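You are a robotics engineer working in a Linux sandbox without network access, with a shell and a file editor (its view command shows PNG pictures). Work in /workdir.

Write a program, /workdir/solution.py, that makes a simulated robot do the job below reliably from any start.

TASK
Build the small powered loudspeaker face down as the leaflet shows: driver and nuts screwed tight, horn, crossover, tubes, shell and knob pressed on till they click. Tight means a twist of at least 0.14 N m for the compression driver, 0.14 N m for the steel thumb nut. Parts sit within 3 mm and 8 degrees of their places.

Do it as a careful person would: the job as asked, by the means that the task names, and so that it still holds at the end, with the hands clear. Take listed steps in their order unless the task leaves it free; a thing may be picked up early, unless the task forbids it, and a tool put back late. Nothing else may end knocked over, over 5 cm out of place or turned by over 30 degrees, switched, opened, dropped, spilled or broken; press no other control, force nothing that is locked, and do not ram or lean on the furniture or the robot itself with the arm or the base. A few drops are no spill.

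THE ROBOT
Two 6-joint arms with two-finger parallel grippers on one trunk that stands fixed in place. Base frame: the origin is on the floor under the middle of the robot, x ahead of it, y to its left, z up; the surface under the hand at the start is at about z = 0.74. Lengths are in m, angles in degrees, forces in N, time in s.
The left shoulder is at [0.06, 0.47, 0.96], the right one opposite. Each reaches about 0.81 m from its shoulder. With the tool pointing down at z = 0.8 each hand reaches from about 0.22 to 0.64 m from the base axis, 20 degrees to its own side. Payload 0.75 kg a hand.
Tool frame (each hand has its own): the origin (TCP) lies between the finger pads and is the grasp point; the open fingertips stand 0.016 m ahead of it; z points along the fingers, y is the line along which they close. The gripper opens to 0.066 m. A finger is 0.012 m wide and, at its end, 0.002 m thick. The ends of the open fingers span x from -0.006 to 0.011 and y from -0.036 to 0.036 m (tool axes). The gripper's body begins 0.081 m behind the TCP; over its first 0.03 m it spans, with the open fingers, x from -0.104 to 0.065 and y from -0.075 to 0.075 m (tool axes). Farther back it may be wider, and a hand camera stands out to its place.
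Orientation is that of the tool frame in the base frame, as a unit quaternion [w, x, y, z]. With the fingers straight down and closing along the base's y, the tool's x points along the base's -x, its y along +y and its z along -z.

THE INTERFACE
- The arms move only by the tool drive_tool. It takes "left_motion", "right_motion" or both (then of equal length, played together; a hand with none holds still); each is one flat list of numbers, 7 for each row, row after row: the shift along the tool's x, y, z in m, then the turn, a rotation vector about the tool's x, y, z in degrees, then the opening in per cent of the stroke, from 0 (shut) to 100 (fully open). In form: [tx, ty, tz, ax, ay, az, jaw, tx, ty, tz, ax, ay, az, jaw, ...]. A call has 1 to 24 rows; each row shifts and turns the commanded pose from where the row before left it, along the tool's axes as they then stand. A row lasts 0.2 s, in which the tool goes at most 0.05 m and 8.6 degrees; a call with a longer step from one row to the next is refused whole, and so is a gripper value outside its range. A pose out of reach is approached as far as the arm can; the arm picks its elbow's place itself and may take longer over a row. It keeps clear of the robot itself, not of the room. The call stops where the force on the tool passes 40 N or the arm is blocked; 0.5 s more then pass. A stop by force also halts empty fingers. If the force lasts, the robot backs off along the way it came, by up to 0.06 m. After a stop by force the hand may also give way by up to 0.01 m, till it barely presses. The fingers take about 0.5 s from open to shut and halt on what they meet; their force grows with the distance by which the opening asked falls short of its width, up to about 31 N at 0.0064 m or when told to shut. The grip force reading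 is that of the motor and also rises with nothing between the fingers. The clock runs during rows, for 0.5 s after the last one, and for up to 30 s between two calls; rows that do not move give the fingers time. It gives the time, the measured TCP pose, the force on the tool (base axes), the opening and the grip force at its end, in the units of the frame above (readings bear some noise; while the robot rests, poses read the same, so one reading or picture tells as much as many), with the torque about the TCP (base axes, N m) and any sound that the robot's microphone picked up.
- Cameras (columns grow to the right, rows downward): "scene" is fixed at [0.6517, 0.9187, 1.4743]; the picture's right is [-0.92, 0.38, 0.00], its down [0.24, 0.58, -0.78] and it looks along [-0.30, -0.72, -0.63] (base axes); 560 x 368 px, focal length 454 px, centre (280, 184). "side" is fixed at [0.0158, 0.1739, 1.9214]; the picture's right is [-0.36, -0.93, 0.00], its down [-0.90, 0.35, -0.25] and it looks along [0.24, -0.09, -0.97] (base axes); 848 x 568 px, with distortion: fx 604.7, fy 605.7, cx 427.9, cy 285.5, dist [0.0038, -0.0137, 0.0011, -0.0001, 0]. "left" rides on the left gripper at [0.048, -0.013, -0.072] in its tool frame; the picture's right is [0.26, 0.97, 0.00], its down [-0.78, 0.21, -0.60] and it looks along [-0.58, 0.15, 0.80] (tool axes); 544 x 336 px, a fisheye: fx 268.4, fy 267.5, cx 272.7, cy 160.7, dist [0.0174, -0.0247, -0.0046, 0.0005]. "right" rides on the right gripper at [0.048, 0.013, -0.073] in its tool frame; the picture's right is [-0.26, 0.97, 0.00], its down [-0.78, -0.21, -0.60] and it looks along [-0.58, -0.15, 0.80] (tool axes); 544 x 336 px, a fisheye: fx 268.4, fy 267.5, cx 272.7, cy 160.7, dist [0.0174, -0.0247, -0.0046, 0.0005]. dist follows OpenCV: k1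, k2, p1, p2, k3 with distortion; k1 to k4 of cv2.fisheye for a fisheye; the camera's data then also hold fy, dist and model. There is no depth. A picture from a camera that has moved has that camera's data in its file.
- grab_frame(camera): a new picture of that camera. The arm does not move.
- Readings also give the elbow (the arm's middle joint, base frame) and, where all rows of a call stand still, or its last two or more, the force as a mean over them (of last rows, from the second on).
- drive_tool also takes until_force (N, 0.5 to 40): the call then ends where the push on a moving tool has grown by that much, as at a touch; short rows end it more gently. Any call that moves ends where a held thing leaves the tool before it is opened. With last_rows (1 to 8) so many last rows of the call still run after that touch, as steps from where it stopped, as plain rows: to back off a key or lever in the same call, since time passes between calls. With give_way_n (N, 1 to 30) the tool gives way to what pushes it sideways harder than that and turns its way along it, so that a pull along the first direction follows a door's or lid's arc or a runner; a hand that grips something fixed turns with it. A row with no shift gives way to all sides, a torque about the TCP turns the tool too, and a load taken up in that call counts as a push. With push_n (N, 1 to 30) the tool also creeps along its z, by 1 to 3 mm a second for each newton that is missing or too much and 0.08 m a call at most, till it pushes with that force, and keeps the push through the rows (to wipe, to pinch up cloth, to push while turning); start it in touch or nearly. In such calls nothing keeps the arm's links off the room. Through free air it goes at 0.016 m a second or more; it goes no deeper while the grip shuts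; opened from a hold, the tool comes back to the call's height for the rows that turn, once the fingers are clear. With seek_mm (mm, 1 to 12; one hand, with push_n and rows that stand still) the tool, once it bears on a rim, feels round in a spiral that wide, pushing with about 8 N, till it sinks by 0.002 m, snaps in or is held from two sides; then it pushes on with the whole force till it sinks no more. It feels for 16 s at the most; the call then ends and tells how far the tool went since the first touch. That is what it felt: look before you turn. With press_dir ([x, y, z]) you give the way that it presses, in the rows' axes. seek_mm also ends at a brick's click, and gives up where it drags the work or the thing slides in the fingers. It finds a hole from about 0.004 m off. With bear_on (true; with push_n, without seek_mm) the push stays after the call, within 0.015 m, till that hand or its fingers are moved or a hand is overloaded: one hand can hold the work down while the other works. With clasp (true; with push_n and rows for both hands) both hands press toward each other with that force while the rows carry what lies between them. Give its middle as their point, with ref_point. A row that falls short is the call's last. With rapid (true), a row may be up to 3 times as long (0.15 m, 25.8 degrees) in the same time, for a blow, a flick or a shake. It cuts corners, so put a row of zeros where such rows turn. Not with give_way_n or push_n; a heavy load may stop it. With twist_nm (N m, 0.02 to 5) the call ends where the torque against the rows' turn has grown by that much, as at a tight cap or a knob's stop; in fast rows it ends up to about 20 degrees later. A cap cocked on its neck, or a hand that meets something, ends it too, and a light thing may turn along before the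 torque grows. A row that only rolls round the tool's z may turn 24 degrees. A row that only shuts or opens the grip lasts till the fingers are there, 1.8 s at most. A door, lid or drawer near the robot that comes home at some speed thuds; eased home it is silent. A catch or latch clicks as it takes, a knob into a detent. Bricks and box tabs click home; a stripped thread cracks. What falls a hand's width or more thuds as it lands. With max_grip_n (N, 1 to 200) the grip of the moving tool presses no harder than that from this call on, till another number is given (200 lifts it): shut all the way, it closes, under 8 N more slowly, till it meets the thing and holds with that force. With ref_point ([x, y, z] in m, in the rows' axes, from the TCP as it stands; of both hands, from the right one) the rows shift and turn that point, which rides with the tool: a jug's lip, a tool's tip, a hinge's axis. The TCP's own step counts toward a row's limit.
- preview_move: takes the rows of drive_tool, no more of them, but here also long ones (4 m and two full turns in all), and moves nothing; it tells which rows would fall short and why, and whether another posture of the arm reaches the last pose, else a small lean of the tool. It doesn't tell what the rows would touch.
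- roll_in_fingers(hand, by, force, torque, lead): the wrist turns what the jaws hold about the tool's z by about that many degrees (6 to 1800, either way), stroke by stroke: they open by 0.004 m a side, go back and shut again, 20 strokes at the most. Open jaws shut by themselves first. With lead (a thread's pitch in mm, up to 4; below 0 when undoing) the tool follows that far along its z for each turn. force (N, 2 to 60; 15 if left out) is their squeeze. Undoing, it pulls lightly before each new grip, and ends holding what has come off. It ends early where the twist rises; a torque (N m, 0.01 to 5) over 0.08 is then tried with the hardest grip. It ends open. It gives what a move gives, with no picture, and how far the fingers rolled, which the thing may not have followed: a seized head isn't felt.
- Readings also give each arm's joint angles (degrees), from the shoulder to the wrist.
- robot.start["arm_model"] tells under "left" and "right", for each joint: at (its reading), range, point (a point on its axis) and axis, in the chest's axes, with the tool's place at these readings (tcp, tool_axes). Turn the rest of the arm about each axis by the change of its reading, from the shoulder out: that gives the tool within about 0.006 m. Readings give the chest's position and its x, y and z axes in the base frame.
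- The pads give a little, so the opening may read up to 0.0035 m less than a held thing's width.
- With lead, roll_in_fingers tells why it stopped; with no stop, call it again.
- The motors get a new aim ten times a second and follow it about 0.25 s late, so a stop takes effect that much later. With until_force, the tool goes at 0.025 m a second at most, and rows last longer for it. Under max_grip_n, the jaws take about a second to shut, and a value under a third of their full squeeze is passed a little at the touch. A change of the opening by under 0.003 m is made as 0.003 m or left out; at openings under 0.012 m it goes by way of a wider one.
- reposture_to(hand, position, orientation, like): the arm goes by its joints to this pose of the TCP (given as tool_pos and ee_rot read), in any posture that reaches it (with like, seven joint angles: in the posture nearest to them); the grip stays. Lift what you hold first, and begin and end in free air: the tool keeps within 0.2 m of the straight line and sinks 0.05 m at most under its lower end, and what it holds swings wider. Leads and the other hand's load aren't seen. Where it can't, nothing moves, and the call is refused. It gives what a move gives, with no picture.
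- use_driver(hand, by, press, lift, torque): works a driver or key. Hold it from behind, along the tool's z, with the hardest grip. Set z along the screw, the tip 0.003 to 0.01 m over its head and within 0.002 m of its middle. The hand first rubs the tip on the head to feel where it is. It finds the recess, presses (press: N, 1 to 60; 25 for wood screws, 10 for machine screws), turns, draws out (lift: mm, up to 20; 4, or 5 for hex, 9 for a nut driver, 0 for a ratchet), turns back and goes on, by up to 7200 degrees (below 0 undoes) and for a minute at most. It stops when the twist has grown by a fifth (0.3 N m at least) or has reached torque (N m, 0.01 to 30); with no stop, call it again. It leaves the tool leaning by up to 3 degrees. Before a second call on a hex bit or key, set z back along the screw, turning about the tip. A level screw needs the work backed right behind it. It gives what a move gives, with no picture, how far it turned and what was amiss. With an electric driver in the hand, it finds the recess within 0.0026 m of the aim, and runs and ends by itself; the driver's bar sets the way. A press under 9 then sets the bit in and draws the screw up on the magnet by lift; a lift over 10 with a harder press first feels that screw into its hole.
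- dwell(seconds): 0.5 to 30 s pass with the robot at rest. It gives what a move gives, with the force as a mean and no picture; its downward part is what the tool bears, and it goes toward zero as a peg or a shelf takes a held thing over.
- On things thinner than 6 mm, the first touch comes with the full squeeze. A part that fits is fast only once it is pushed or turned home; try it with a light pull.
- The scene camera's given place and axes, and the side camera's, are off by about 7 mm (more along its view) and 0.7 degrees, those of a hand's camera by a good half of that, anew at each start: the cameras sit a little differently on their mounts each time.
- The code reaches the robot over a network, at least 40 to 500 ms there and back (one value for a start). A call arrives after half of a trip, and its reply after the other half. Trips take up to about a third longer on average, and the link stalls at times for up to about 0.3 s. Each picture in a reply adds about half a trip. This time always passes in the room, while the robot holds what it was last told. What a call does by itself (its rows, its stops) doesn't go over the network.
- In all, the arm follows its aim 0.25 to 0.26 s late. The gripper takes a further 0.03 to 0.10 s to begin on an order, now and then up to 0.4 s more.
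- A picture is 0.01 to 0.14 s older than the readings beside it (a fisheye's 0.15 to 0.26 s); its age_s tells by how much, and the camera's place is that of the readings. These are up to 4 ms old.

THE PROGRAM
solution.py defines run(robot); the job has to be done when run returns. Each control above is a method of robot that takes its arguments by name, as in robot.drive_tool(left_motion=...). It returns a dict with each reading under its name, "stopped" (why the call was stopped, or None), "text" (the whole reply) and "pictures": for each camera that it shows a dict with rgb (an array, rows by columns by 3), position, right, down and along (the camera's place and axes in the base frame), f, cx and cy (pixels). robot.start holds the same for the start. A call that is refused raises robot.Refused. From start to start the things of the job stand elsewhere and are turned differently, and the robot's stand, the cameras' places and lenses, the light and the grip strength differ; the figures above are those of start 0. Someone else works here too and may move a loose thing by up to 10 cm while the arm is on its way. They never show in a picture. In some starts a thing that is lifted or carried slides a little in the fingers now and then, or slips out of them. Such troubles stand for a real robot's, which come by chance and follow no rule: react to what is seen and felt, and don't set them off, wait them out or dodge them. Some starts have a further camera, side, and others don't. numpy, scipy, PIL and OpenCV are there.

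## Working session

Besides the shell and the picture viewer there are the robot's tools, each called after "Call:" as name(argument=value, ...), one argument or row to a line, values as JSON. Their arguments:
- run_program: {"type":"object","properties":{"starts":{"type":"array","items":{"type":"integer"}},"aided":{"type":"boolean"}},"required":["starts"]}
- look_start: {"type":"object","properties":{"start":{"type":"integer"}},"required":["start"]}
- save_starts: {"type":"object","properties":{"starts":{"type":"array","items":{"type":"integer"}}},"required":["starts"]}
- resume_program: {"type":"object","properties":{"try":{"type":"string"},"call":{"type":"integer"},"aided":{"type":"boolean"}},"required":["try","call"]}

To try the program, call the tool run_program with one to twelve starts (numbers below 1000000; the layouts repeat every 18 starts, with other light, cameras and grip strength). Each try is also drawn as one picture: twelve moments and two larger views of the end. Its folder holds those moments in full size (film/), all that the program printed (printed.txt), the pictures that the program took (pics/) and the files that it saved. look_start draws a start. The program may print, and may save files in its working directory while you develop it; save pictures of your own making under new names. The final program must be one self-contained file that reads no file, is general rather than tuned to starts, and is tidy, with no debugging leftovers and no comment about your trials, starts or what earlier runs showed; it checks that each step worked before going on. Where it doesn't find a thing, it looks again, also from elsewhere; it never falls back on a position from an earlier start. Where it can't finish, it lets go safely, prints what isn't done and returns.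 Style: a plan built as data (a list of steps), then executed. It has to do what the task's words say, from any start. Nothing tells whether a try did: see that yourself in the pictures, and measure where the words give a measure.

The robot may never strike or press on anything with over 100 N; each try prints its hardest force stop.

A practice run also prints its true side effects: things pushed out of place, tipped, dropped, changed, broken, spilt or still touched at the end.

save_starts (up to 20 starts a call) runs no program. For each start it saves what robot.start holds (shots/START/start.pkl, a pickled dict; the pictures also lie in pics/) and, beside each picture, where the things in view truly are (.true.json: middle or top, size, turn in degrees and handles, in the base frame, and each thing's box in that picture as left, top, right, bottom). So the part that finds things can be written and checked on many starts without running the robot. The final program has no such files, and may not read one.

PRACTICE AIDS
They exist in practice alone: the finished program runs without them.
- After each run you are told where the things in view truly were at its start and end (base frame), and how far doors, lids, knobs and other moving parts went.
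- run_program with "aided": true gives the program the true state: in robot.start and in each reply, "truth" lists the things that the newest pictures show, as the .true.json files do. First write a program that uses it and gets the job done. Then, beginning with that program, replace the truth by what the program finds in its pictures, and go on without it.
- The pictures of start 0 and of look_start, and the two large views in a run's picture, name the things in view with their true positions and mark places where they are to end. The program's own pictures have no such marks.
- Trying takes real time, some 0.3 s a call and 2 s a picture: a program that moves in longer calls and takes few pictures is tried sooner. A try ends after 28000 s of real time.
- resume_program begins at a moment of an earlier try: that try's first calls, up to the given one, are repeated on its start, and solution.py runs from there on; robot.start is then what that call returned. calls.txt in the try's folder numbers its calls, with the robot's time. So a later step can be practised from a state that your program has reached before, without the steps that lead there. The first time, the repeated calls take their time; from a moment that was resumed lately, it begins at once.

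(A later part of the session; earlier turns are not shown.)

```bash
cd /workdir; cat src/e_kinematics.py src/f_belief.py src/g_arm.py
```

```text
# ---------------------------------------------------------------- kinematics

DOWN = np.diag([-1.0, 1.0, -1.0])
TURNING = (0, 1, 3, 4, 5, 6)
REACH, SHOULDER_LIFT = 0.597, 12.6


class Kinematics:
    """Six joints: base, shoulder, elbow, forearm roll, wrist and tool roll, in radians, alike for both arms."""

    def __init__(self, model, chest):
        points, at = np.array(model["point"]), np.radians(model["at"])
        self.shoulder = points[1] + chest
        self.signs = np.array([1, 1, 1, 1, 1, 1.0])
        self.signs[[0, 3, 5]] = np.sign(model["axis"][0][2])
        upper = points[3] - points[1]
        self.upper, self.fore = norm(upper), norm(points[5] - points[3])
        self.hand = norm(model["tcp"] - points[5])
        self.crook = np.arcsin(upper @ about("z", np.degrees(at[0] * self.signs[0]))[:, 0] / self.upper) - at[1]
        self.limits = np.sort(np.radians(model["range"])[list(TURNING)] * self.signs[:, None], 1)

    def chain(self, q):
        """The tool's pose, and a point and the axis of each joint."""
        links = ((0, 0, 0), self.upper * np.array([np.sin(self.crook), 0, np.cos(self.crook)]), (0, 0, self.fore),
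                 (0, 0, 0), (0, 0, self.hand), (0, 0, 0))
        rotation, position, points, axes = np.eye(3), self.shoulder, [], []
        for angle, axis, link in zip(q, np.eye(3)[[2, 1, 1, 2, 1, 2]], links):
            points.append(position)
            axes.append(rotation @ axis)
            rotation = rotation @ turn(axis * angle)
            position = position + rotation @ link
        return pose(position, rotation), np.array(points), np.array(axes)

    def forward(self, q):
        return self.chain(q)[0]

    def weight(self, q, load=0.0):
        """Torque of gravity on each joint, with a load in kg at the TCP."""
        tool, points, axes = self.chain(q)
        masses = np.array([0.8, 0.75, 0.8, load])
        centres = np.array([(points[1] + points[2]) / 2, (points[2] + points[4]) / 2,
                            0.55 * points[4] + 0.45 * tool[:3, 3], tool[:3, 3]])
        borne = masses * (np.arange(6)[:, None] <= (1, 2, 4, 5))
        arms = borne @ centres - borne.sum(1)[:, None] * points
        return 9.81 * (axes[:, 1] * arms[:, 0] - axes[:, 0] * arms[:, 1])

    def wrist(self, tool):
        """From the shoulder to the wrist."""
        return tool[..., :3, 3] - self.hand * tool[..., :3, 2] - self.shoulder

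    def stretch(self, tool):
        return np.linalg.norm(self.wrist(tool), axis=-1)

    def within(self, tool):
        """The pose, drawn level toward the shoulder as far as it is out of reach."""
        x, y, z = self.wrist(tool)
        spare = min(np.sqrt(REACH ** 2 - z * z) / np.hypot(x, y) - 1, 0)
        return pose((spare * x, spare * y, 0)) @ tool

    def solve(self, tool):
        """Joint angles with the elbow up and the forearm rolled least; a far pose gives a straight arm."""
        x, y, z = np.moveaxis(self.wrist(tool), -1, 0)
        base = np.arctan2(y, x)
        cosine = (x * x + y * y + z * z - self.upper ** 2 - self.fore ** 2) / (2 * self.upper * self.fore)
        bend = np.arccos(np.clip(cosine, -1, 1))
        lean = np.arctan2(np.hypot(x, y), z) - np.arctan2(self.fore * np.sin(bend), self.upper + self.fore * np.cos(bend))
        across = np.stack([-np.sin(base), np.cos(base), 0 * base], -1)
        along = np.stack([np.cos(base) * np.sin(lean + bend), np.sin(base) * np.sin(lean + bend), np.cos(lean + bend)], -1)
        rest = np.stack([np.cross(across, along), across, along], -2) @ tool[..., :3, :3]
        side = np.where(rest[..., 0, 2] >= 0, 1.0, -1.0)
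        return np.stack([base, lean - self.crook, bend + self.crook,
                         np.arctan2(side * rest[..., 1, 2], side * rest[..., 0, 2]),
                         side * np.arccos(np.clip(rest[..., 2, 2], -1, 1)),
                         np.arctan2(side * rest[..., 2, 1], -side * rest[..., 2, 0])], -1)

    def burden(self, tool, q, load):
        """Torque of gravity on the shoulder at many poses."""
        outward = np.stack([np.cos(q[..., 0]), np.sin(q[..., 0]), 0 * q[..., 0]], -1)
        wrist, tip = ((point * outward).sum(-1) for point in (self.wrist(tool), tool[..., :3, 3] - self.shoulder))
        return 9.81 * (0.775 * self.upper * np.sin(q[..., 1] + self.crook) + 0.815 * wrist + (0.36 + load) * tip)

    def strain(self, tool, load=0.0):
        """How awkward tool poses are; infinite where they are beyond the arm or near a limit or a singular posture."""
        q, stretch = self.solve(tool), self.stretch(tool)
        margin = np.degrees(np.minimum(q - self.limits[:, 0], self.limits[:, 1] - q).min(-1))
        twist, bend = np.degrees(np.abs(q[..., 3])), np.degrees(q[..., 4])
        lean = np.degrees(np.arccos(np.clip(-tool[..., 2, 2], -1, 1)))
        cost = (np.maximum(stretch - 0.55, 0) / 0.025) ** 2 + (lean / 30) ** 2 + (twist / 45) ** 2
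        cost = cost + (np.maximum(30 - bend, 0) / 15) ** 2 + (np.maximum(20 - margin, 0) / 12) ** 2
        wrist, spare = self.wrist(tool), SHOULDER_LIFT - self.burden(tool, q, load)
        able = (wrist[..., 0] > 0.03) & (np.hypot(wrist[..., 0], wrist[..., 1]) > 0.13) & (stretch < REACH)
        able &= (spare > 0) & (margin > 7) & (twist < 80) & (bend > 10)
        return np.where(able, cost + (np.maximum(0.7 - spare, 0) / 0.3) ** 2, np.inf)


def tool_of(reply, hand):
    w, x, y, z = reply[hand + "_ee_rot"]
    return pose(reply[hand + "_tool_pos"], Rotation.from_quat([x, y, z, w]).as_matrix())


# ---------------------------------------------------------------- belief

TABLE = 0.74


def spread_of(shift, degrees):
    return np.r_[np.broadcast_to(shift, 3) * MM, np.radians(np.broadcast_to(degrees, 3))]


class Belief:
    """One normal distribution over the errors of both arms and of the poses of all things."""

    def __init__(self):
        self.mean, self.cov, self.prior = np.zeros(0), np.zeros((0, 0)), np.zeros(0)

    def state(self):
        return self.mean.copy(), self.cov.copy()

    def restore(self, state):
        self.mean, self.cov = (array.copy() for array in state)

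    def relax(self):
        """Takes back some of the doubt that there was at first."""
        self.cov = 0.95 * self.cov + 0.05 * np.diag(self.prior ** 2)

    def add(self, spread):
        slot = np.arange(len(spread)) + len(self.mean)
        self.mean, self.cov = np.pad(self.mean, (0, len(slot))), np.pad(self.cov, (0, len(slot)))
        self.prior = np.r_[self.prior, spread]
        self.loosen(slot, spread)
        return slot

    def loosen(self, slot, spread, keep=1.0):
        self.mean[slot] *= keep
        self.cov[slot] *= keep
        self.cov[:, slot] *= keep
        self.cov[slot, slot] += np.square(spread) + 1e-12

    def revise(self, slot, step, cov):
        """Takes over a better estimate of some values, and what follows from it for the others."""
        before = self.cov[np.ix_(slot, slot)]
        gain = np.linalg.solve(before, self.cov[slot]).T
        self.mean = self.mean + gain @ step
        self.cov = self.cov + gain @ (cov - before) @ gain.T
        self.cov = (self.cov + self.cov.T) / 2 + 1e-14 * np.eye(len(self.mean))


class Thing:
    """A part that rests on the table or rides on a hand or on another part."""

    def __init__(self, belief, kind, handling):
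        self.belief, self.kind, self.handling = belief, kind, handling
        self.slot = belief.add(spread_of((10, 10, 0), (0, 0, 4)))
        self.put(None, np.eye(4), np.zeros(6))

    @property
    def shape(self):
        return SHAPES[self.kind]

    def put(self, parent, anchor, spread, pivot=None):
        """Starts a new estimate of its pose in the parent's frame; it may be off by turns about the pivot."""
        self.parent, self.anchor, self.pivot = parent, anchor, anchor[:3, 3] if pivot is None else np.array(pivot)
        self.belief.loosen(self.slot, spread, keep=0.0)

    def local(self, values=None):
        step = (self.belief.mean if values is None else values)[self.slot]
        rotation = turn(step[3:])
        return pose(step[:3] + self.pivot - rotation @ self.pivot, rotation) @ self.anchor

    def pose(self, values=None):
        return self.parent.pose(values) @ self.local(values) if self.parent else self.local(values)

    def slots(self):
        return [*self.slot, *(self.parent.slots() if self.parent else ())]

    def root(self):
        return self.parent.root() if isinstance(self.parent, Thing) else self

    def loosen(self, shift, degrees):
        self.belief.loosen(self.slot, spread_of(shift, degrees))

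    def may_slide(self, shift, degrees):
        self.loosen((shift, shift, 0), (0, 0, degrees))
# ---------------------------------------------------------------- arms

STROKE = 0.066
SOFTNESS = np.radians([0.17, 0.168, 0.168, 0.6, 0.6, 0.0])
FRICTION = np.radians([0.24, 0.09, 0.06, 0.12, 0.05, 0.2])
LOAD_FRICTION = np.radians([0.0, 0.088, 0.1, 0.1, 0.1, 0.0])
SLACK = np.radians([0.07, 0.07, 0.07, 0.15, 0.15, 0.25])
MOST_ROWS = 24


class Trouble(Exception):
    """A step did not go as it should."""


class Arm:
    """One arm: where it truly is by its readings and their estimated errors, and how to get it somewhere."""

    def __init__(self, robot, belief, hand):
        start = robot.start
        self.robot, self.belief, self.hand = robot, belief, hand
        self.kinematics = Kinematics(start["arm_model"][hand], np.array(start["chest position"]))
        self.mount = inverse(tool_of(start, hand)) @ Picture(start["pictures"][hand]).read
        self.offsets = belief.add(np.radians([0.9, 0.9, 1.2, 2.5, 2.2, 3.2]))
        self.sag = belief.add(np.radians([0.03, 0.06]))
        self.stand = belief.add(spread_of(2.0, (0.25, 0.25, 0.01)))
        self.reach = belief.add(np.array([0.3, 0.3, 1.5]) * MM)
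        self.slack = belief.add(SLACK)
        self.seat = belief.add(spread_of(3.0, 0.3))
        self.side = np.sign(self.kinematics.shoulder[1])
        self.held, self.load, self.width, self.jaw, self.pushing = None, 0.0, 0.0, 100.0, 0.0
        self.picture, self.clicks, self.halted = None, 0, False
        self.q = self.kinematics.solve(tool_of(start, hand))
        self.way = np.zeros(6)
        self.note(start)

    def note(self, reply):
        q = self.kinematics.solve(tool_of(reply, self.hand))
        moved = np.degrees(np.abs(q - self.q)).max()
        keep = np.exp(-moved / 12) * (0.85 if moved > 0.15 else 1.0)
        self.belief.loosen(self.slack, SLACK * np.sqrt(1 - keep ** 2), keep)
        self.q, self.opening, self.reply = q, reply[self.hand + "_grip_width"], reply
        self.torque = self.kinematics.weight(q, self.load)

    def slots(self):
        return [*self.offsets, *self.sag, *self.stand, *self.reach, *self.slack]

    def frames(self, values, torque):
        """Joint errors, and the errors before the shoulder and after the last joint."""
        errors = values[self.offsets] + values[self.slack]
        errors[1:3] += values[self.sag] * torque[1:3]
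        shoulder = self.kinematics.shoulder
        return errors, pose(shoulder) @ nudge(values[self.stand]) @ pose(-shoulder), pose(values[self.reach])

    def pose(self, values=None, q=None):
        errors, before, after = self.frames(self.belief.mean if values is None else values, self.torque)
        return before @ self.kinematics.forward((self.q if q is None else q) + errors) @ after

    def camera_seat(self, values=None):
        step = (self.belief.mean if values is None else values)[self.seat]
        return pose(step[:3]) @ self.mount @ pose(rotation=turn(step[3:]))

    def camera(self, values=None):
        return self.pose(values) @ self.camera_seat(values)

    def joints_for(self, tool):
        """What the joints read when the tool is truly there."""
        torque = self.kinematics.weight(self.kinematics.solve(tool), self.load)
        errors, before, after = self.frames(self.belief.mean, torque)
        return self.kinematics.solve(inverse(before) @ tool @ inverse(after)) - errors

    def lead(self, q, way):
        """How far the command is ahead of joints that move this way."""
        torque = self.kinematics.weight(q, self.load)
        return way * (FRICTION + LOAD_FRICTION * np.abs(torque)) - SOFTNESS * torque

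    def call(self, control, **arguments):
        reply = getattr(self.robot, control)(**arguments)
        self.note(reply)
        self.clicks += any("heard" in line and "snap" in line for line in reply["text"].splitlines())
        if reply["stopped"]:
            self.halted, self.pushing = True, 0.0
        return reply

    def brace(self):
        """A stop makes the measured pose the command; this gives the command its lead again."""
        if self.halted:
            self.halted, self.way, forward = False, np.zeros(6), self.kinematics.forward
            self.drive(split_step(inverse(forward(self.q)) @ forward(self.q + self.lead(self.q, self.way)), self.jaw))

    def hold(self, thing, load=0.0):
        self.held, self.load, self.width = thing, load, self.opening

    def has_lost(self):
        return self.held is not None and self.opening < 0.4 * self.width

    def drive(self, rows, **options):
        return self.call("drive_tool", **{self.hand + "_motion": [float(v) for row in rows for v in row]}, **options)

    def follow(self, path, rest=0, **options):
        """Leads the joint readings along a path, with the command ahead by the joints' sag and friction."""
        self.brace()
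        rows, way, last = [], np.zeros(6), self.q
        command = self.kinematics.forward(self.q + self.lead(self.q, self.way))
        for q in path:
            going = np.abs(q - last) > np.radians(0.06)
            way, last = np.where(going, np.sign(q - last), way), np.where(going, q, last)
            before, command = command, self.kinematics.forward(q + self.lead(q, way))
            rows += split_step(inverse(before) @ command, self.jaw)
        rows += [[0] * 6 + [self.jaw]] * rest
        self.way = way
        for first in range(0, len(rows), MOST_ROWS):
            reply = self.drive(rows[first:first + MOST_ROWS], **options)
            if reply["stopped"]:
                break
        return reply

    def path_to(self, tool, start, stride, degrees=7.0):
        """Joint path on which the wrist goes straight and the tool turns about the vertical as far as it can.

        Where that would twist the forearm round, the hand's joints turn evenly instead.
        """
        kinematics, goal = self.kinematics, self.joints_for(tool)
        a, b = kinematics.forward(start), kinematics.forward(goal)
        change = b[:3, :3] @ a[:3, :3].T
        tilt = rotvec(about("z", -yaw_of(change)) @ change)
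        wrists = [p[:3, 3] - kinematics.hand * p[:3, 2] for p in (a, b)]
        rolled = np.degrees(goal[0] - start[0] - goal[5] + start[5] - goal[3] * np.cos(goal[4])
                            + start[3] * np.cos(start[4]))
        yaw = rolled + wrap(yaw_of(change) - rolled)
        count = int(np.ceil(1.25 * max(norm(b[:3, 3] - a[:3, 3]) / stride,
                                       np.hypot(yaw, np.degrees(norm(tilt))) / degrees, 0.1)))
        path, shares = [], np.arange(1, count + 1) / count
        shares = 0.5 * shares + 0.25 * (1 - np.cos(np.pi * shares))
        for share in shares:
            rotation = about("z", share * yaw) @ turn(share * tilt) @ a[:3, :3]
            wrist = wrists[0] + share * (wrists[1] - wrists[0])
            q = kinematics.solve(pose(wrist + kinematics.hand * rotation[:, 2], rotation))
            expected = start[5] + share * (goal[5] - start[5])
            q[5] = expected + np.radians(wrap(np.degrees(q[5] - expected)))
            path.append(q)
        twists, bends = np.degrees(np.transpose(path)[3:5])
        if np.abs(twists).max() > 82 or bends.min() < 9 or np.abs(np.diff([start, *path], axis=0)).max() > 0.45:
            for q, share in zip(path, shares):
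                q[3:] = start[3:] + share * (goal[3:] - start[3:])
        return path

    def move(self, *tools, stride=0.04, rest=0, **options):
        path = [self.q]
        for tool in tools:
            path += self.path_to(tool, path[-1], stride)
        return self.follow(path[1:], rest, **options)

    def is_wound(self):
        """Whether the forearm has rolled over into the other posture."""
        return abs(self.reply[self.hand + "_joint angles"][4]) > 110

    def unwind(self, tool):
        q = self.kinematics.solve(tool)
        x, y, z, w = Rotation.from_matrix(tool[:3, :3]).as_quat()
        self.call("reposture_to", hand=self.hand, position=tool[:3, 3].tolist(), orientation=[w, x, y, z],
                  like=np.insert(np.degrees(q * self.kinematics.signs), 2, 0).tolist())
        self.halted = True

    def miss(self, tool):
        """Distance and angle from the tool to a pose."""
        step = step_of(inverse(self.pose()) @ tool)
        return norm(step[:3]), float(np.degrees(norm(step[3:])))

    def settle(self, tool, within=0.8 * MM, tries=3):
        for _ in range(tries):
            distance, angle = self.miss(tool)
            if distance < within and angle < 0.7:
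                break
            self.move(tool, stride=0.01, rest=1)

    def aim_jaws(self, opening):
        self.jaw = float(np.clip(100 * opening / STROKE, 0, 100))

    def still(self, rows, **options):
        return self.drive([[0] * 6 + [self.jaw]] * rows, **options)

    def grip(self, opening, force=200):
        self.aim_jaws(opening)
        return self.still(1, max_grip_n=force)

    def roll(self, degrees, pace, rest=0, **options):
        """Turns the last joint alone, by pace degrees a row; gives the reply and how far it went."""
        count, before = min(int(abs(degrees) / pace) + 1, MOST_ROWS - rest), self.q[5]
        rows = [[0] * 5 + [np.clip(degrees / count, -pace, pace), self.jaw]] * count
        reply = self.drive(rows + [[0] * 6 + [self.jaw]] * rest, **options)
        return reply, float(np.degrees(self.q[5] - before))

    def bear_down(self, force):
        """Adds to the downward push by leading the command as far as the soft joints give to that force."""
        self.brace()
        kinematics = self.kinematics
        give = SOFTNESS * (kinematics.weight(self.q, force / 9.81) - kinematics.weight(self.q))
        step = step_of(inverse(kinematics.forward(self.q)) @ kinematics.forward(self.q + give))
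        rows = [[*share * step[:3], *np.degrees(share * step[3:]), self.jaw] for share in (0.4, 0.35, 0.25, 0, 0)]
        self.pushing += force
        return self.drive(rows)

    def ease(self):
        if self.pushing:
            self.bear_down(-self.pushing)

    def press(self, force, rows=4, **options):
        """Creeps straight down till the tool pushes with this force."""
        self.brace()
        here, lower = (self.kinematics.forward(self.joints_for(lifted(self.pose(), -depth))) for depth in (0, 0.01))
        down = unit((inverse(here) @ lower)[:3, 3])
        return self.still(rows, push_n=force, press_dir=down.tolist(), **options)


def split_step(step, jaw):
    """Rows short enough for the robot that make up a step of the tool."""
    spin = rotvec(step[:3, :3])
    count = int(max(norm(step[:3, 3]) / 0.049, np.degrees(norm(spin)) / 8.5)) + 1
    return [[*(turn(-spin * i / count) @ step[:3, 3] / count), *np.degrees(spin / count), jaw] for i in range(count)]
```

```bash
cd /workdir; cat src/h_eyes.py src/ia_survey.py; cat dev/harness.py dev/p4.py
```

```text
# ---------------------------------------------------------------- looking

POOR_MATCH, GOOD_MATCH = 0.33, 0.5
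CREEP_IN_HAND, CREEP_ON_TABLE = ((0.5, 0.1, 0.5), (0.2, 0.8, 0.2)), ((0.1, 0.1, 0), (0, 0, 0.05))


class HandPicture(Picture):
    """A picture of a hand camera, with the arm's reading and the edges that things should show in it."""

    def __init__(self, arm, reply):
        super().__init__(reply["pictures"][arm.hand])
        self.arm, self.reading, self.fingers, self.seen = arm, arm.reply, [], {}

    @property
    def fresh(self):
        return self.reading is self.arm.reply

    def shows(self, thing, alone=False):
        """Share of the edges of a thing and of the parts on it that are there; -1 if too few are in view."""
        edges = [e for t, e in self.seen.items() if thing is (t if alone else t.root())]
        weight = sum(e.weight.sum() for e in edges)
        return sum(e.support() * e.weight.sum() for e in edges) / weight if weight > 8 else -1.0


class Eyes:
    """Takes pictures with the hand cameras and fits the belief to them."""

    def __init__(self, robot, belief, things):
        self.robot, self.belief, self.things = robot, belief, things

    def snap(self, arm, reply=None):
        """The hand camera's picture in a reply, or a new one."""
        arm.picture = HandPicture(arm, reply or self.robot.grab_frame(camera=arm.hand))
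        return arm.picture

    @staticmethod
    def fingers(arm, values=None):
        tool = inverse(arm.camera_seat(values))
        apart = pose((0, arm.opening / 2, 0))
        return [(FINGER, tool @ apart), (FINGER, tool @ MIRROR @ apart)]

    def in_view(self, arm, picture):
        camera = inverse(arm.camera())
        return [t for t in self.things if picture.sees(picture.project(apply(camera @ t.pose(), t.shape.corners))).any()]

    def fitter(self, arm, picture, group, others=(), looser=np.zeros(6)):
        """A fit of a group of things, or of the fingers if it is empty, and the values that it works on."""
        slot = np.unique([*arm.seat, *(i for thing in group for i in (*thing.slots(), *arm.slots()))])
        cov = self.belief.cov[np.ix_(slot, slot)]
        if group:
            own = np.searchsorted(slot, group[0].root().slot)
            cov[own, own] += looser ** 2
        camera = inverse(arm.camera())
        hiding = [(t.shape, camera @ t.pose()) for t in others] + (self.fingers(arm) if group else [])

        def scene_of(step):
            values = self.belief.mean.copy()
            values[slot] += step
            view = inverse(arm.camera(values))
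            bodies = [(t.shape, view @ t.pose(values)) for t in group] or self.fingers(arm, values)
            return [(picture, bodies, hiding, "table")]

        return slot, Fit(scene_of, cov)

    def find_seat(self, arm, picture):
        """Finds from the fingers how the camera sits on the hand."""
        slot, fit = self.fitter(arm, picture, [])
        results = []
        for offset in np.vstack([np.zeros(3), 4 * MM * np.eye(3), -4 * MM * np.eye(3)]):
            fit.x = np.linalg.solve(fit.root, np.r_[offset, 0, 0, 0])
            results.append((fit.refine((20, 10, 4, 2)).support(), fit.values, fit.cov))
        self.belief.revise(slot, *max(results, key=lambda result: result[0])[1:])

    def match(self, arm, picture, group, others, insist):
        """Fits a rigid group of things; if told to insist, also further off than they were thought to be."""
        slot, fit = self.fitter(arm, picture, group, others)
        if not fit.settle():
            return {}
        if insist and fit.support() < GOOD_MATCH and fit.weight() > 15:
            root = group[0].root()
            looser = spread_of(4, 8) if root.parent else spread_of((9, 9, 0), (0, 0, 5))
            _, wider = self.fitter(arm, picture, group, others, looser)
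            if wider.settle() and wider.support() > max(POOR_MATCH, fit.support()) + 0.1:
                self.belief.loosen(root.slot, looser)
                fit = wider
        if fit.support() > POOR_MATCH:
            self.belief.revise(slot, fit.values, fit.cov)
        return {thing: edges for thing, edges in zip(group, fit.edges) if edges.weight.sum() > 5}

    def absorb(self, arm, picture):
        """Fits the belief to a picture."""
        things, eye, groups, seen = self.in_view(arm, picture), arm.camera()[:3, 3], {}, {}
        for thing in things:
            groups.setdefault(thing.root(), []).append(thing)
        distance = {root: np.linalg.norm(apply(root.pose(), root.shape.corners) - eye, axis=1).min() for root in groups}
        size = {root: root.shape.size / distance[root] for root in groups}
        for rank, root in enumerate(sorted(groups, key=lambda root: (root is not arm.held, -size[root]))):
            if rank < 2 or distance[root] < 0.3 or rank < 6 and distance[root] < 0.45:
                root.loosen(*(CREEP_IN_HAND if root is arm.held else CREEP_ON_TABLE))
                others = [thing for thing in things if thing.root() is not root]
                seen.update(self.match(arm, picture, groups[root], others, distance[root] < 0.25))
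        picture.pose, picture.fingers, picture.seen = arm.camera(), self.fingers(arm), seen
        return picture

    def look(self, arm):
        return self.absorb(arm, self.snap(arm))

    def review(self, pictures):
        """Fits the belief to earlier pictures."""
        for picture in pictures:
            now = picture.arm.reply
            picture.arm.note(picture.reading)
            self.absorb(picture.arm, picture)
            picture.arm.note(now)
# ---------------------------------------------------------------- finding things

# Log of red and of blue over green, less those of the table, and their spreads.
HUES = {
    "table": (0, 0, 0.04, 0.04), "neutral": (0.16, 0.14, 0.06, 0.06), "wood": (0.37, -0.21, 0.07, 0.07),
    "yellow": (0.27, -0.6, 0.1, 0.22), "red": (1.0, 0, 0.28, 0.1), "orange": (0.68, -0.39, 0.13, 0.15),
    "blue": (-0.32, 0.65, 0.17, 0.17), "green": (-0.38, -0.25, 0.18, 0.1),
}
LOOKS = [*HUES, "dark", "drab", "as expected", "not drab"]
ALIKE = {"brass": "yellow", "copper": "yellow", "black": "dark", "shell": "drab", "finger": "dark"}
LOOK_OF = np.array([LOOKS.index(ALIKE.get(m, m if m in HUES else "neutral")) for m in MATERIALS])
DRAB, EXPECTED, NOT_DRAB = range(len(LOOKS) - 3, len(LOOKS))
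PLOT, LAYER, BORDER, FAR_ABOVE = 4 * MM, 6 * MM, 56, 20.0
PLOTS = np.stack(np.meshgrid(np.arange(0.16, 0.9, PLOT), np.arange(-0.72, 0.72, PLOT), indexing="ij"), -1)


def looks_of(picture):
    """How far each square of four pixels has each look, and whether it tells anything."""
    rgb, usable = (cv2.resize(image, None, fx=0.5, fy=0.5, interpolation=cv2.INTER_AREA)
                   for image in (picture.smooth, picture.usable))
    logs = np.log(rgb + 8)
    hue, light, burnt = logs[..., ::2] - logs[..., 1:2], logs.max(-1), rgb.max(-1) > 250
    greenish = (np.abs(hue + (0.19, 0.15)) < (0.12, 0.11)).all(-1) & (light > np.percentile(light, 90) - 0.7)
    clean = greenish & ~burnt
    hue = hue - (np.median(hue[clean], 0) if clean.sum() > 120 else (-0.18, -0.15))
    mat = (greenish | burnt).astype(np.float32) + 1e-4
    level = cv2.blur(cv2.blur(light * mat, (31, 31)), (31, 31)) / cv2.blur(cv2.blur(mat, (31, 31)), (31, 31))
    odds = np.stack([(1 + (np.square((hue[..., 0] - r) / dr) + np.square((hue[..., 1] - b) / db)) / 4) ** -3
                     / np.sqrt(dr * db) for r, b, dr, db in HUES.values()], -1)
    dark = 1 / (1 + np.exp(np.minimum((light - level + 0.65) / 0.12, 20)))
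    odds[..., 0] *= 1 - dark
    odds /= odds.sum(-1, keepdims=True)
    looks = np.dstack([odds, dark, np.maximum(odds[..., 1], dark)]).astype(np.float32)
    return looks, ~(burnt & (level > np.log(245))) & (usable > 0)


def template(bodies):
    """Groups of points on the top of bodies and round them, each with its look and its weight."""
    span = int(max(np.abs(apply(place, shape.corners)[:, :2]).max() for shape, place in bodies) / PLOT) + 4
    flat = (np.indices((2 * span + 1,) * 2).reshape(2, -1).T - span) * PLOT
    rays = unit(np.c_[flat, np.full(len(flat), -FAR_ABOVE)])
    depth, material, _ = cast_all([(shape, lifted(place, -FAR_ABOVE)) for shape, place in bodies], rays)
    inside = np.isfinite(depth)
    top = np.where(inside, FAR_ABOVE + depth * rays[:, 2], -1).astype(np.float32)
    beside = cv2.dilate(top.reshape(2 * span + 1, -1), np.ones((5, 5))).ravel()
    chance, groups, ring = np.random.default_rng(0), [], ~inside & (beside > -1)

    def add(look, chosen, heights, count, weight):
        groups.append((look, chance.permutation(np.c_[flat, heights][chosen])[:count], weight))

    for look in np.unique(LOOK_OF[material[inside]]):
        chosen = inside & (LOOK_OF[material] == look)
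        if chosen.sum() > max(5, 0.015 * inside.sum()):
            add(look, chosen, top, 100 if look == DRAB else 40, 1.0)
    if top.max() > 0.08:
        add(NOT_DRAB, ring, beside, 100, 1.0)
        return groups
    for quarter in range(4):
        chosen = ring & (flat @ about("z", 90 * quarter)[:2, :2] >= 0).all(1)
        add(EXPECTED, chosen, 0 * beside, 15, 0.11)
        add(EXPECTED, chosen, beside, 15, 0.11)
    return groups


def placed(bodies, place):
    return [(shape, place @ own) for shape, own in bodies]


class Survey:
    """Pictures from known places, laid over each other on level planes above the table."""

    def __init__(self, pictures, things):
        self.pictures, self.things, self.layers, self.evidence = pictures, things, {}, []
        for picture in pictures:
            looks, telling = looks_of(picture)
            rows, columns = np.indices(telling.shape) * 2 + 0.5
            rays = picture.rays(np.stack([columns, rows], -1).reshape(-1, 2))
            material = cast_all(self.known(picture), rays)[1].reshape(rows.shape)
            telling &= cv2.dilate((material == MATERIALS.index("finger")).astype(np.uint8), np.ones((5, 5))) == 0
            expected = np.take_along_axis(looks, LOOK_OF[material][..., None], -1)
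            evidence = np.dstack([looks * (1 - expected * (material > 0)[..., None]), expected, np.ones_like(expected)])
            self.evidence.append((evidence * telling[..., None]).astype(np.float32))

    def known(self, picture):
        return picture.fingers + placed([(thing.shape, thing.pose()) for thing in self.things], inverse(picture.pose))

    def layer(self, number):
        """The share of each look at each plot, so many layers over the table."""
        if number not in self.layers:
            total = np.zeros((*PLOTS.shape[:2], len(LOOKS)), np.float32)
            points = np.dstack([PLOTS, np.full(PLOTS.shape[:2], TABLE + number * LAYER)])
            for picture, evidence in zip(self.pictures, self.evidence):
                seen = apply(inverse(picture.pose), points)
                weight = (0.35 ** 2 / np.square(seen).sum(-1, keepdims=True)) ** 1.5
                total += cv2.remap(evidence, picture.project(seen).astype(np.float32) / 2 - 0.25, None, cv2.INTER_LINEAR) * weight
            shares = (total + 0.1 * 0.02) / (total[..., -1:] + 0.02)
            shares[..., DRAB] **= 4
            shares[..., NOT_DRAB] = 1 - shares[..., DRAB]
            self.layers[number] = np.pad(shares.transpose(2, 0, 1), ((0, 0), (BORDER, BORDER), (BORDER, BORDER)))
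        return self.layers[number]

    def scores(self, groups, place):
        """How well a template fits, at each plot, when it is turned and raised by a pose."""
        product = np.ones(PLOTS.shape[:2], np.float32)
        for look, points, weight in groups:
            offsets = np.rint(apply(place, points) / (PLOT, PLOT, LAYER)).astype(int)
            share = sum(self.layer(k)[look, BORDER + i:, BORDER + j:][:len(product), :product.shape[1]]
                        for i, j, k in offsets) / len(offsets)
            product *= (0.1 + 0.9 * share) ** weight
        return product ** (1 / sum(group[2] for group in groups))

    def guesses(self, bodies, rest, floor=0.0, allowed=True):
        """The likeliest poses of bodies with their scores, best first; a rest is a pose with its distinct yaws."""
        (place, yaws), groups = rest, template(placed(bodies, rest[0]))
        scores = np.array([self.scores(groups, flat_pose(0, 0, floor, yaw)) for yaw in yaws])
        best = (scores.max(0) * allowed).astype(np.float32)
        peaks = map(tuple, np.argwhere((best >= cv2.dilate(best, np.ones((7, 7)))) & (best > 0.3)))
        return [(float(best[i, j]), flat_pose(*PLOTS[i, j], TABLE + floor, yaws[scores[:, i, j].argmax()]) @ place)
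                for i, j in sorted(peaks, key=lambda peak: -best[peak])[:8]]

    def score(self, bodies, place):
        i, j = np.maximum(np.rint((place[:2, 3] - PLOTS[0, 0]) / PLOT).astype(int), 1)
        groups = template(placed(bodies, pose((0, 0, place[2, 3] - TABLE), place[:3, :3])))
        return float(self.scores(groups, np.eye(4))[i - 1:i + 2, j - 1:j + 2].max(initial=0))

    def confirm(self, bodies, place):
        """Fits bodies to the pictures that show most of them; gives the share of their edges shown, and their pose."""
        pivot, views, steps, supports = pose(place[:3, 3]), [], [], []
        doubt = 3 + 15 * bodies[0][0].size

        def moved(step):
            return pivot @ nudge(step) @ inverse(pivot) @ place

        for picture in self.pictures:
            others = self.known(picture)
            edges = [Edges(picture, *body, others, 8) for body in placed(bodies, inverse(picture.pose) @ place)]
            views.append((sum(e.weight.sum() for e in edges), picture, others))
        views.sort(key=lambda view: -view[0])
        for weight, picture, others in views[:4]:
            fit = Fit(lambda step: [(picture, placed(bodies, inverse(picture.pose) @ moved(step)), others, "table")],
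                      np.diag(spread_of((doubt, doubt, 1.5), (1, 1, 5)) ** 2), 3.0)
            if weight > 0.4 * views[0][0] and fit.settle():
                steps.append(fit.values * (1, 1, 0, 0, 0, 1))
                supports.append(fit.support())
        if not steps:
            return 0.0, place
        return float(np.mean(sorted(supports)[-3:])), moved(np.average(steps, 0, np.square(supports) + 1e-6))

    def chart(self, room):
        """Marks the table top in the room, and as tall all that is on it and is no part of the job."""
        plots = ((np.dstack(np.indices(CELLS)) * CELL + CORNER - PLOTS[0, 0]) / PLOT + BORDER)[..., ::-1]
        table, expected = (cv2.remap(self.layer(0)[look], plots.astype(np.float32), None, cv2.INTER_LINEAR)
                           for look in (0, EXPECTED))
        table = cv2.morphologyEx((table > 0.6).astype(np.uint8), cv2.MORPH_OPEN, disc(0.02))
        top = cv2.fillConvexPoly(np.zeros_like(table), cv2.convexHull(cv2.findNonZero(table)), 1)
        parts = np.zeros_like(table)
        for thing in self.things:
            cells = np.stack(cells_of(apply(thing.pose(), thing.shape.corners))[::-1], 1)
            cv2.fillConvexPoly(parts, cv2.convexHull(cells.astype(np.int32)), 1)
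        strange = np.maximum.accumulate(top, 0) & (expected < 0.4) & (cv2.dilate(parts, disc(0.02)) == 0)
        strange = cv2.morphologyEx(strange.astype(np.uint8), cv2.MORPH_OPEN, disc(0.02)) > 0
        room.furnish((top > 0) & ~strange, np.where(strange, TALL, TABLE))
"""dev harness: logging wrapper, truth helpers"""
from lib import *
NAMES={'speaker baffle':'baffle','woofer':'woofer','amplifier plate':'amplifier','tweeter horn':'horn','compression driver':'driver','crossover board':'crossover','steel thumb nut':'nut','yellow volume knob':'knob','red port tube':'tube','rear shell':'shell'}
def true_pose(t):
    x,y,z=t['centre']; n=NAMES[t['name']]
    if n=='tube' and t['tilt']>45: return flat_pose(x,y,z,t['yaw'])@pose(rotation=about('x',90))@pose((0,0,-.0275))
    T=flat_pose(x,y,t['foot_top_z'][0] if t['foot_top_z'][0]>.742 else .74,t['yaw'])
    return T@pose((-.015,0,0)) if n=='shell' else T
def start_truth(s):
    th={}
    for c in('side','scene','left','right'):
        for t in json.load(open(f'/workdir/shots/{s%18}/pics/000_{c}.true.json'))['things']:
            if t['name'] in NAMES: th[(t['name'],tuple(t['centre']))]=t
    return [(NAMES[t['name']],true_pose(t)) for t in th.values()]
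def start_no(): return int(os.getcwd().split('start')[-1].split('_')[0])
def truth_of(rep):
    t=rep.get('truth') or []
    return t['things'] if isinstance(t,dict) else t
LOG=None
def log(*a):
    global LOG
    if LOG is None: LOG=open('log.txt','a')
    print(*a,file=LOG,flush=True)
import re,signal
LIMIT=[1500]
def _dog(*a): raise RuntimeError('watchdog')
try: signal.signal(signal.SIGVTALRM,_dog)
except ValueError: pass
def extra(text):
    return ' | '.join(l for l in text.split('\n') if l and not re.match(r'(stopped in|left_|right_|chest|clock|left joints allow|right joints allow|truth)',l))[:600]
class Rec:
    def __init__(s,robot,n=0):
        s.r=robot; s.log=[]; s.start=robot.start; s.Refused=robot.Refused; s.n=n; s.truth=truth_of(robot.start)
    def __getattr__(s,name):
        if name.startswith('__'): raise AttributeError(name)
        def f(**kw):
            signal.setitimer(signal.ITIMER_VIRTUAL,0)
            if s.n>LIMIT[0]: raise RuntimeError('call limit')
            r=getattr(s.r,name)(**kw); s.n+=1; signal.setitimer(signal.ITIMER_VIRTUAL,200)
            if name=='grab_frame':
                with open('calls.pkl','ab') as fh: pickle.dump((s.n,name,kw,{'pictures':r['pictures'],'truth':truth_of(r)}),fh)
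            else:
                with open('calls.pkl','ab') as fh: pickle.dump((s.n,name,kw,{k:v for k,v in r.items() if k not in('pictures','truth')},[(a.load,a.pushing) for a in getattr(s,'arms',[])]),fh)
            if name=='grab_frame': s.truth=truth_of(r)
            else:
                h=kw.get('hand') or ('left' if 'left_motion' in kw else 'right')
                o={k:(len(v)//7 if k.endswith('motion') else np.round(v,2).tolist() if not isinstance(v,str) else v) for k,v in kw.items()}
                log(f"  #{s.n} t={r.get('clock')} {name} {o} pos={r.get(h+'_tool_pos')} F={r.get(h+'_wrist_force')} M={r.get(h+'_moment')} w={r.get(h+'_grip_width')} g={r.get(h+'_finger_force')} {'STOP '+str(r['stopped']) if r['stopped'] else ''} {extra(r['text'])}")
            return r
        return f
def fmt(T): 
    return f"({T[0,3]*1e3:.1f},{T[1,3]*1e3:.1f},{T[2,3]*1e3:.1f}) yaw {yaw_of(T):.1f} tilt {angle_between(T[:3,2],UP):.1f}"
def true_room(room,things):
    b=[t for t in things if t.kind=='baffle'][0].pose()
    X,Y=np.meshgrid(CORNER[0]+CELL*np.arange(CELLS[0]),CORNER[1]+CELL*np.arange(CELLS[1]),indexing='ij')
    room.top=(X>max(b[0,3]-.26,.19))&(X<b[0,3]+.3)&(Y>-.54)&(Y<.66)
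    lx=b[0,3]+.19
    room.ground=np.maximum(room.ground,np.where((X>lx)&(abs(Y-b[1,3])<.28),np.minimum(.745+(X-lx)*1.4,1.01),0)).astype(np.float32)
    room.top&=room.ground<.741
def show_room(room,f=None,extra=()):
    h=room.relief().heights; im=cv2.applyColorMap(np.clip((h-.74)/.13*255,0,255).astype(np.uint8),cv2.COLORMAP_TURBO)
    im[(h<.741)&room.top]=(200,230,200)
    for t,T in extra:
        p=apply(T,outline_of(t)); im[cells_of(p)]=0; cv2.polylines(im,[cv2.convexHull(np.stack(cells_of(p)[::-1],1).astype(np.int32))],True,(0,0,0))
    im=im[130:450,150:800][::-1,::-1].copy()
    if f: cv2.imwrite(f,im)
    return im

def rel(a,b): return (step_of(inverse(a)@b)*[1e3,1e3,1e3,57.3,57.3,57.3]).round(1)
def versus(robot,t):
    """estimate minus truth: x,y,z(foot),yaw, true tilt"""
    c=[u for u in getattr(robot,'truth',[]) if NAMES.get(u['name'])==t.kind]
    if not c: return ''
    T=t.pose(); P=apply(T,t.shape.corners); mid=apply(T,(t.shape.corners.min(0)+t.shape.corners.max(0))/2)
    u=min(c,key=lambda u:norm(mid-u['centre'])); d=(mid-u['centre'])*1e3; h=HANDLING[t.kind]
    return f"[{d[0]:.0f},{d[1]:.0f},{d[2]:.0f}"+(f",{wrap(yaw_of(T)-u['yaw'],360/h.turns):.0f}d" if h.turns<ROUND else '')+(f" tilt {angle_between(T[:3,2],UP):.0f}/{u['tilt']}" if u['tilt'] not in(0,90) or t.parent is not None and not isinstance(t.parent,Thing) else '')+']'
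_absorb=Eyes.absorb
def absorb(self,arm,picture,*a,**k):
    t=time.process_time(); r=_absorb(self,arm,picture,*a,**k); n=getattr(self.robot,'n',0)
    os.makedirs('fit',exist_ok=True); cv2.imwrite(f'fit/{n:04d}_{arm.hand}.jpg',draw(picture,r.seen.values()),[cv2.IMWRITE_JPEG_QUALITY,85])
    pickle.dump((arm.hand,arm.camera(),arm.pose(),arm.opening,[(u.kind,u.pose(),u is arm.held,u.parent is not None) for u in self.things],getattr(self.robot,'truth',[]),picture.data),open(f'fit/{n:04d}.pkl','wb'))
    log(f"  #{n} look {arm.hand} {time.process_time()-t:.1f}s",' '.join(f'{t.kind[:4]}:{e.support():.2f}/{e.weight.sum():.0f}{versus(self.robot,t)}' for t,e in r.seen.items()))
    return r
Eyes.absorb=absorb
def brief(v):
    if isinstance(v,Leg): return f'Leg({v.arm.hand} {v.thing.kind} tilt {angle_between(-(v.thing.pose()@v.twin@v.grip)[:3,2],UP):.0f} from {fmt(v.thing.pose())} to {fmt(v.goal)} cost {v.cost:.1f} last={v.last})'
    if isinstance(v,Arm): return v.hand
    if isinstance(v,Thing): return v.kind
    if isinstance(v,Step): return v.name
    if isinstance(v,list) and v and isinstance(v[0],Step): return v[0].name
    if isinstance(v,np.ndarray) and v.shape==(4,4): return fmt(v)
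    if isinstance(v,(float,int,str)): return str(v)
    return '_'
def trace(cls,*names):
    for name in names:
        def wrapped(self,*a,_f=getattr(cls,name),_n=name,**k):
            log(f'{_n}',' '.join(brief(v) for v in a)); return _f(self,*a,**k)
        setattr(cls,name,wrapped)
Worker=Fitter; trace(Porter,'carry','lay','drag','restation','unblock'); trace(Scout,'take_stock'); trace(Fitter,'seat','screw','fit','press_on','release')
_let=Worker.let_go
def let_go(arm,parent,anchor,spread):
    log('let_go: held vs anchor',rel((parent.pose() if parent else np.eye(4))@anchor,arm.held.pose())); return _let(arm,parent,anchor,spread)
Porter.let_go=staticmethod(let_go)
def holders(w): return (w.eyes,*w.arms)
def save(w,tag=''):
    r=w.eyes.robot; w.n=r.n; st=w.start; w.start=None
    for o in holders(w): o.robot=None
    pickle.dump(w,open(f'cp{r.n}.pkl','wb')); log('CHECKPOINT',r.n,tag)
    for o in holders(w): o.robot=r
    w.start=st
def restore(robot,f):
    w=pickle.load(open(f,'rb')); r=Rec(robot,w.n); r.arms=w.arms
    for o in holders(w): o.robot=r
    return w
_persist=Fitter.persist
def persist(self,action,steps):
    save(self,steps[0].name); return _persist(self,action,steps)
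Fitter.persist=persist
def dev_run(robot,resume=None,until=None):
    """the whole job, or from a checkpoint; until = name of first step not to do"""
    import traceback
    try:
        if resume: w=restore(robot,resume)
        else:
            pickle.dump(dict(robot.start),open('start.pkl','wb')); r=Rec(robot); w=Fitter(r); r.arms=w.arms; w.take_over(); tr=start_truth(start_no()); E=[]
            for t in w.things:
                c=t.shape.corners.mean(0); d,T=min(((norm(apply(t.pose(),c)-apply(T,c)),T) for k,T in tr if k==t.kind),key=lambda x:x[0])
                E.append(f"{t.kind[:3]}{d*1e3:.0f}"+(f"/{wrap(yaw_of(t.pose())-yaw_of(T),360/t.handling.turns):.0f}" if t.handling.turns<ROUND else ''))
            log('SURVEY',' '.join(E),[t.kind for t in w.missing]); show_room(w.room,'room.png')
        if until=='survey': return
        if not w.done and not w.placed: w.persist(w.restation,PLAN)
        for i,st in enumerate(PLAN):
            if st.name==until: break
            if st not in w.done: w.persist(w.fit,PLAN[i:])
        save(w,'end'); w.release()
        for a in w.arms: w.park(a)
        log('FINISHED',w.arms[0].reply['clock'],w.arms[1].reply['clock']); print('finished')
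    except Exception: log('CRASH',traceback.format_exc()); print('crash')

_init=Picture.__init__
def init(self,data): _init(self,data); self.data=data
Picture.__init__=init
class Frame: pass
def frames(run,only=None):
    fs=[f for f in sorted(glob.glob(f'/workdir/runs/{run}/fit/*.pkl')) if '0000' not in f]; ps=[f for f in sorted(glob.glob(f'/workdir/runs/{run}/pics/*.png')) if '/000_' not in f]
    for i,f in enumerate(fs):
        n=int(f[-8:-4])
        if only is not None and n not in only: continue
        d=pickle.load(open(f,'rb')); F=Frame(); F.n=n; F.run=run; F.hand,F.camera,F.tool,F.opening,F.things,F.truth=d[:6]
        F.picture=Picture(d[6]) if len(d)>6 else load(ps[i]); v=inverse(F.camera); ap=pose((0,F.opening/2,0))
        F.fingers=[(FINGER,v@F.tool@ap),(FINGER,v@F.tool@MIRROR@ap)]; F.bodies=[(k,v@T) for k,T,*_ in F.things]
        yield F
import lib; lib.log=lambda *a:log(*a); lib.rel=rel; lib.fmt=fmt
import fcntl,gc
def _locked(f):
    def g(*a,**k):
        with open(f'/tmp/heavy{os.getpid()//2%3}.lock','w') as fh:
            fcntl.flock(fh,fcntl.LOCK_EX); r=f(*a,**k); gc.collect(); return r
    return g
Scout.find_missing=_locked(Scout.find_missing); Scout.find_baffle=_locked(Scout.find_baffle)
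"""dry run of the planner on the surveyed layouts"""
from harness import *
import harness; harness.log=lambda *a:None
def load_found(s):
    w=pickle.load(open(f'/tmp/found{s}.pkl','rb')); tr=start_truth(s)
    for t in w.things:
        i=min((i for i,(k,T) in enumerate(tr) if k==t.kind),key=lambda i:norm(tr[i][1][:3,3]-t.pose()[:3,3])); t.put(None,tr.pop(i)[1],ON_TABLE)
    w.progress={}; return w
def dry(s):
    w=load_found(s); out=[]; ims=[]
    def tl(T): return '%.0f'%angle_between(-T[:3,2],UP)
    def carry(leg,tag=''):
        out.append(f"{tag}{leg.thing.kind[:3]}{leg.arm.hand[0].upper()}{tl(leg.thing.pose()@leg.twin@leg.grip)}/{tl(leg.goal@leg.grip)}{'' if leg.last else '>'}"); leg.thing.put(None,leg.goal,ON_TABLE); w.cur=leg.thing
    def seat(arm,step,site): w.cur.put(w.part(step.base),site,SEATED); w.placed[step]=w.cur; w.sites[step]=site; w.progress[step]=Progress(); w.arms[0].clicks+=1
    def screw(step):
        a,y,sp=w.planner.stroke(w.placed[step]); out.append(f'({a and a.hand[0]}{sp:.0f})')
    nop=lambda *a:None
    w.carry,w.seat,w.drag,w.screw,w.inspect=carry,seat,lambda leg:carry(leg,'~'),screw,nop; t0=time.time()
    try:
        w.restation(PLAN); ims.append(show_room(w.room))
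        for i,st in enumerate(PLAN):
            w.fit(PLAN[i:])
            if st.kind=='shell':
                out.append('poke'+'/'.join('%.0f'%min(w.planner.poke(a,apply(w.placed[st].pose(),np.array(p)*MM),0)[1] for a in w.arms) for p in st.click.points))
    except Trouble as e: out.append('FAIL '+str(e)); ims=[show_room(w.room)]; del w.carry,w.seat,w.drag,w.screw,w.inspect; pickle.dump(w,open(f'/tmp/w{s}.pkl','wb'))
    print(s,'%.0fs'%(time.time()-t0),' '.join(out),flush=True); return ims
if __name__=='__main__':
    from multiprocessing import Pool
    mont(sum(Pool(2).map(dry,list(map(int,sys.argv[1:])) or range(18),1),[]),'/workdir/view/a.png',4,.6)
```

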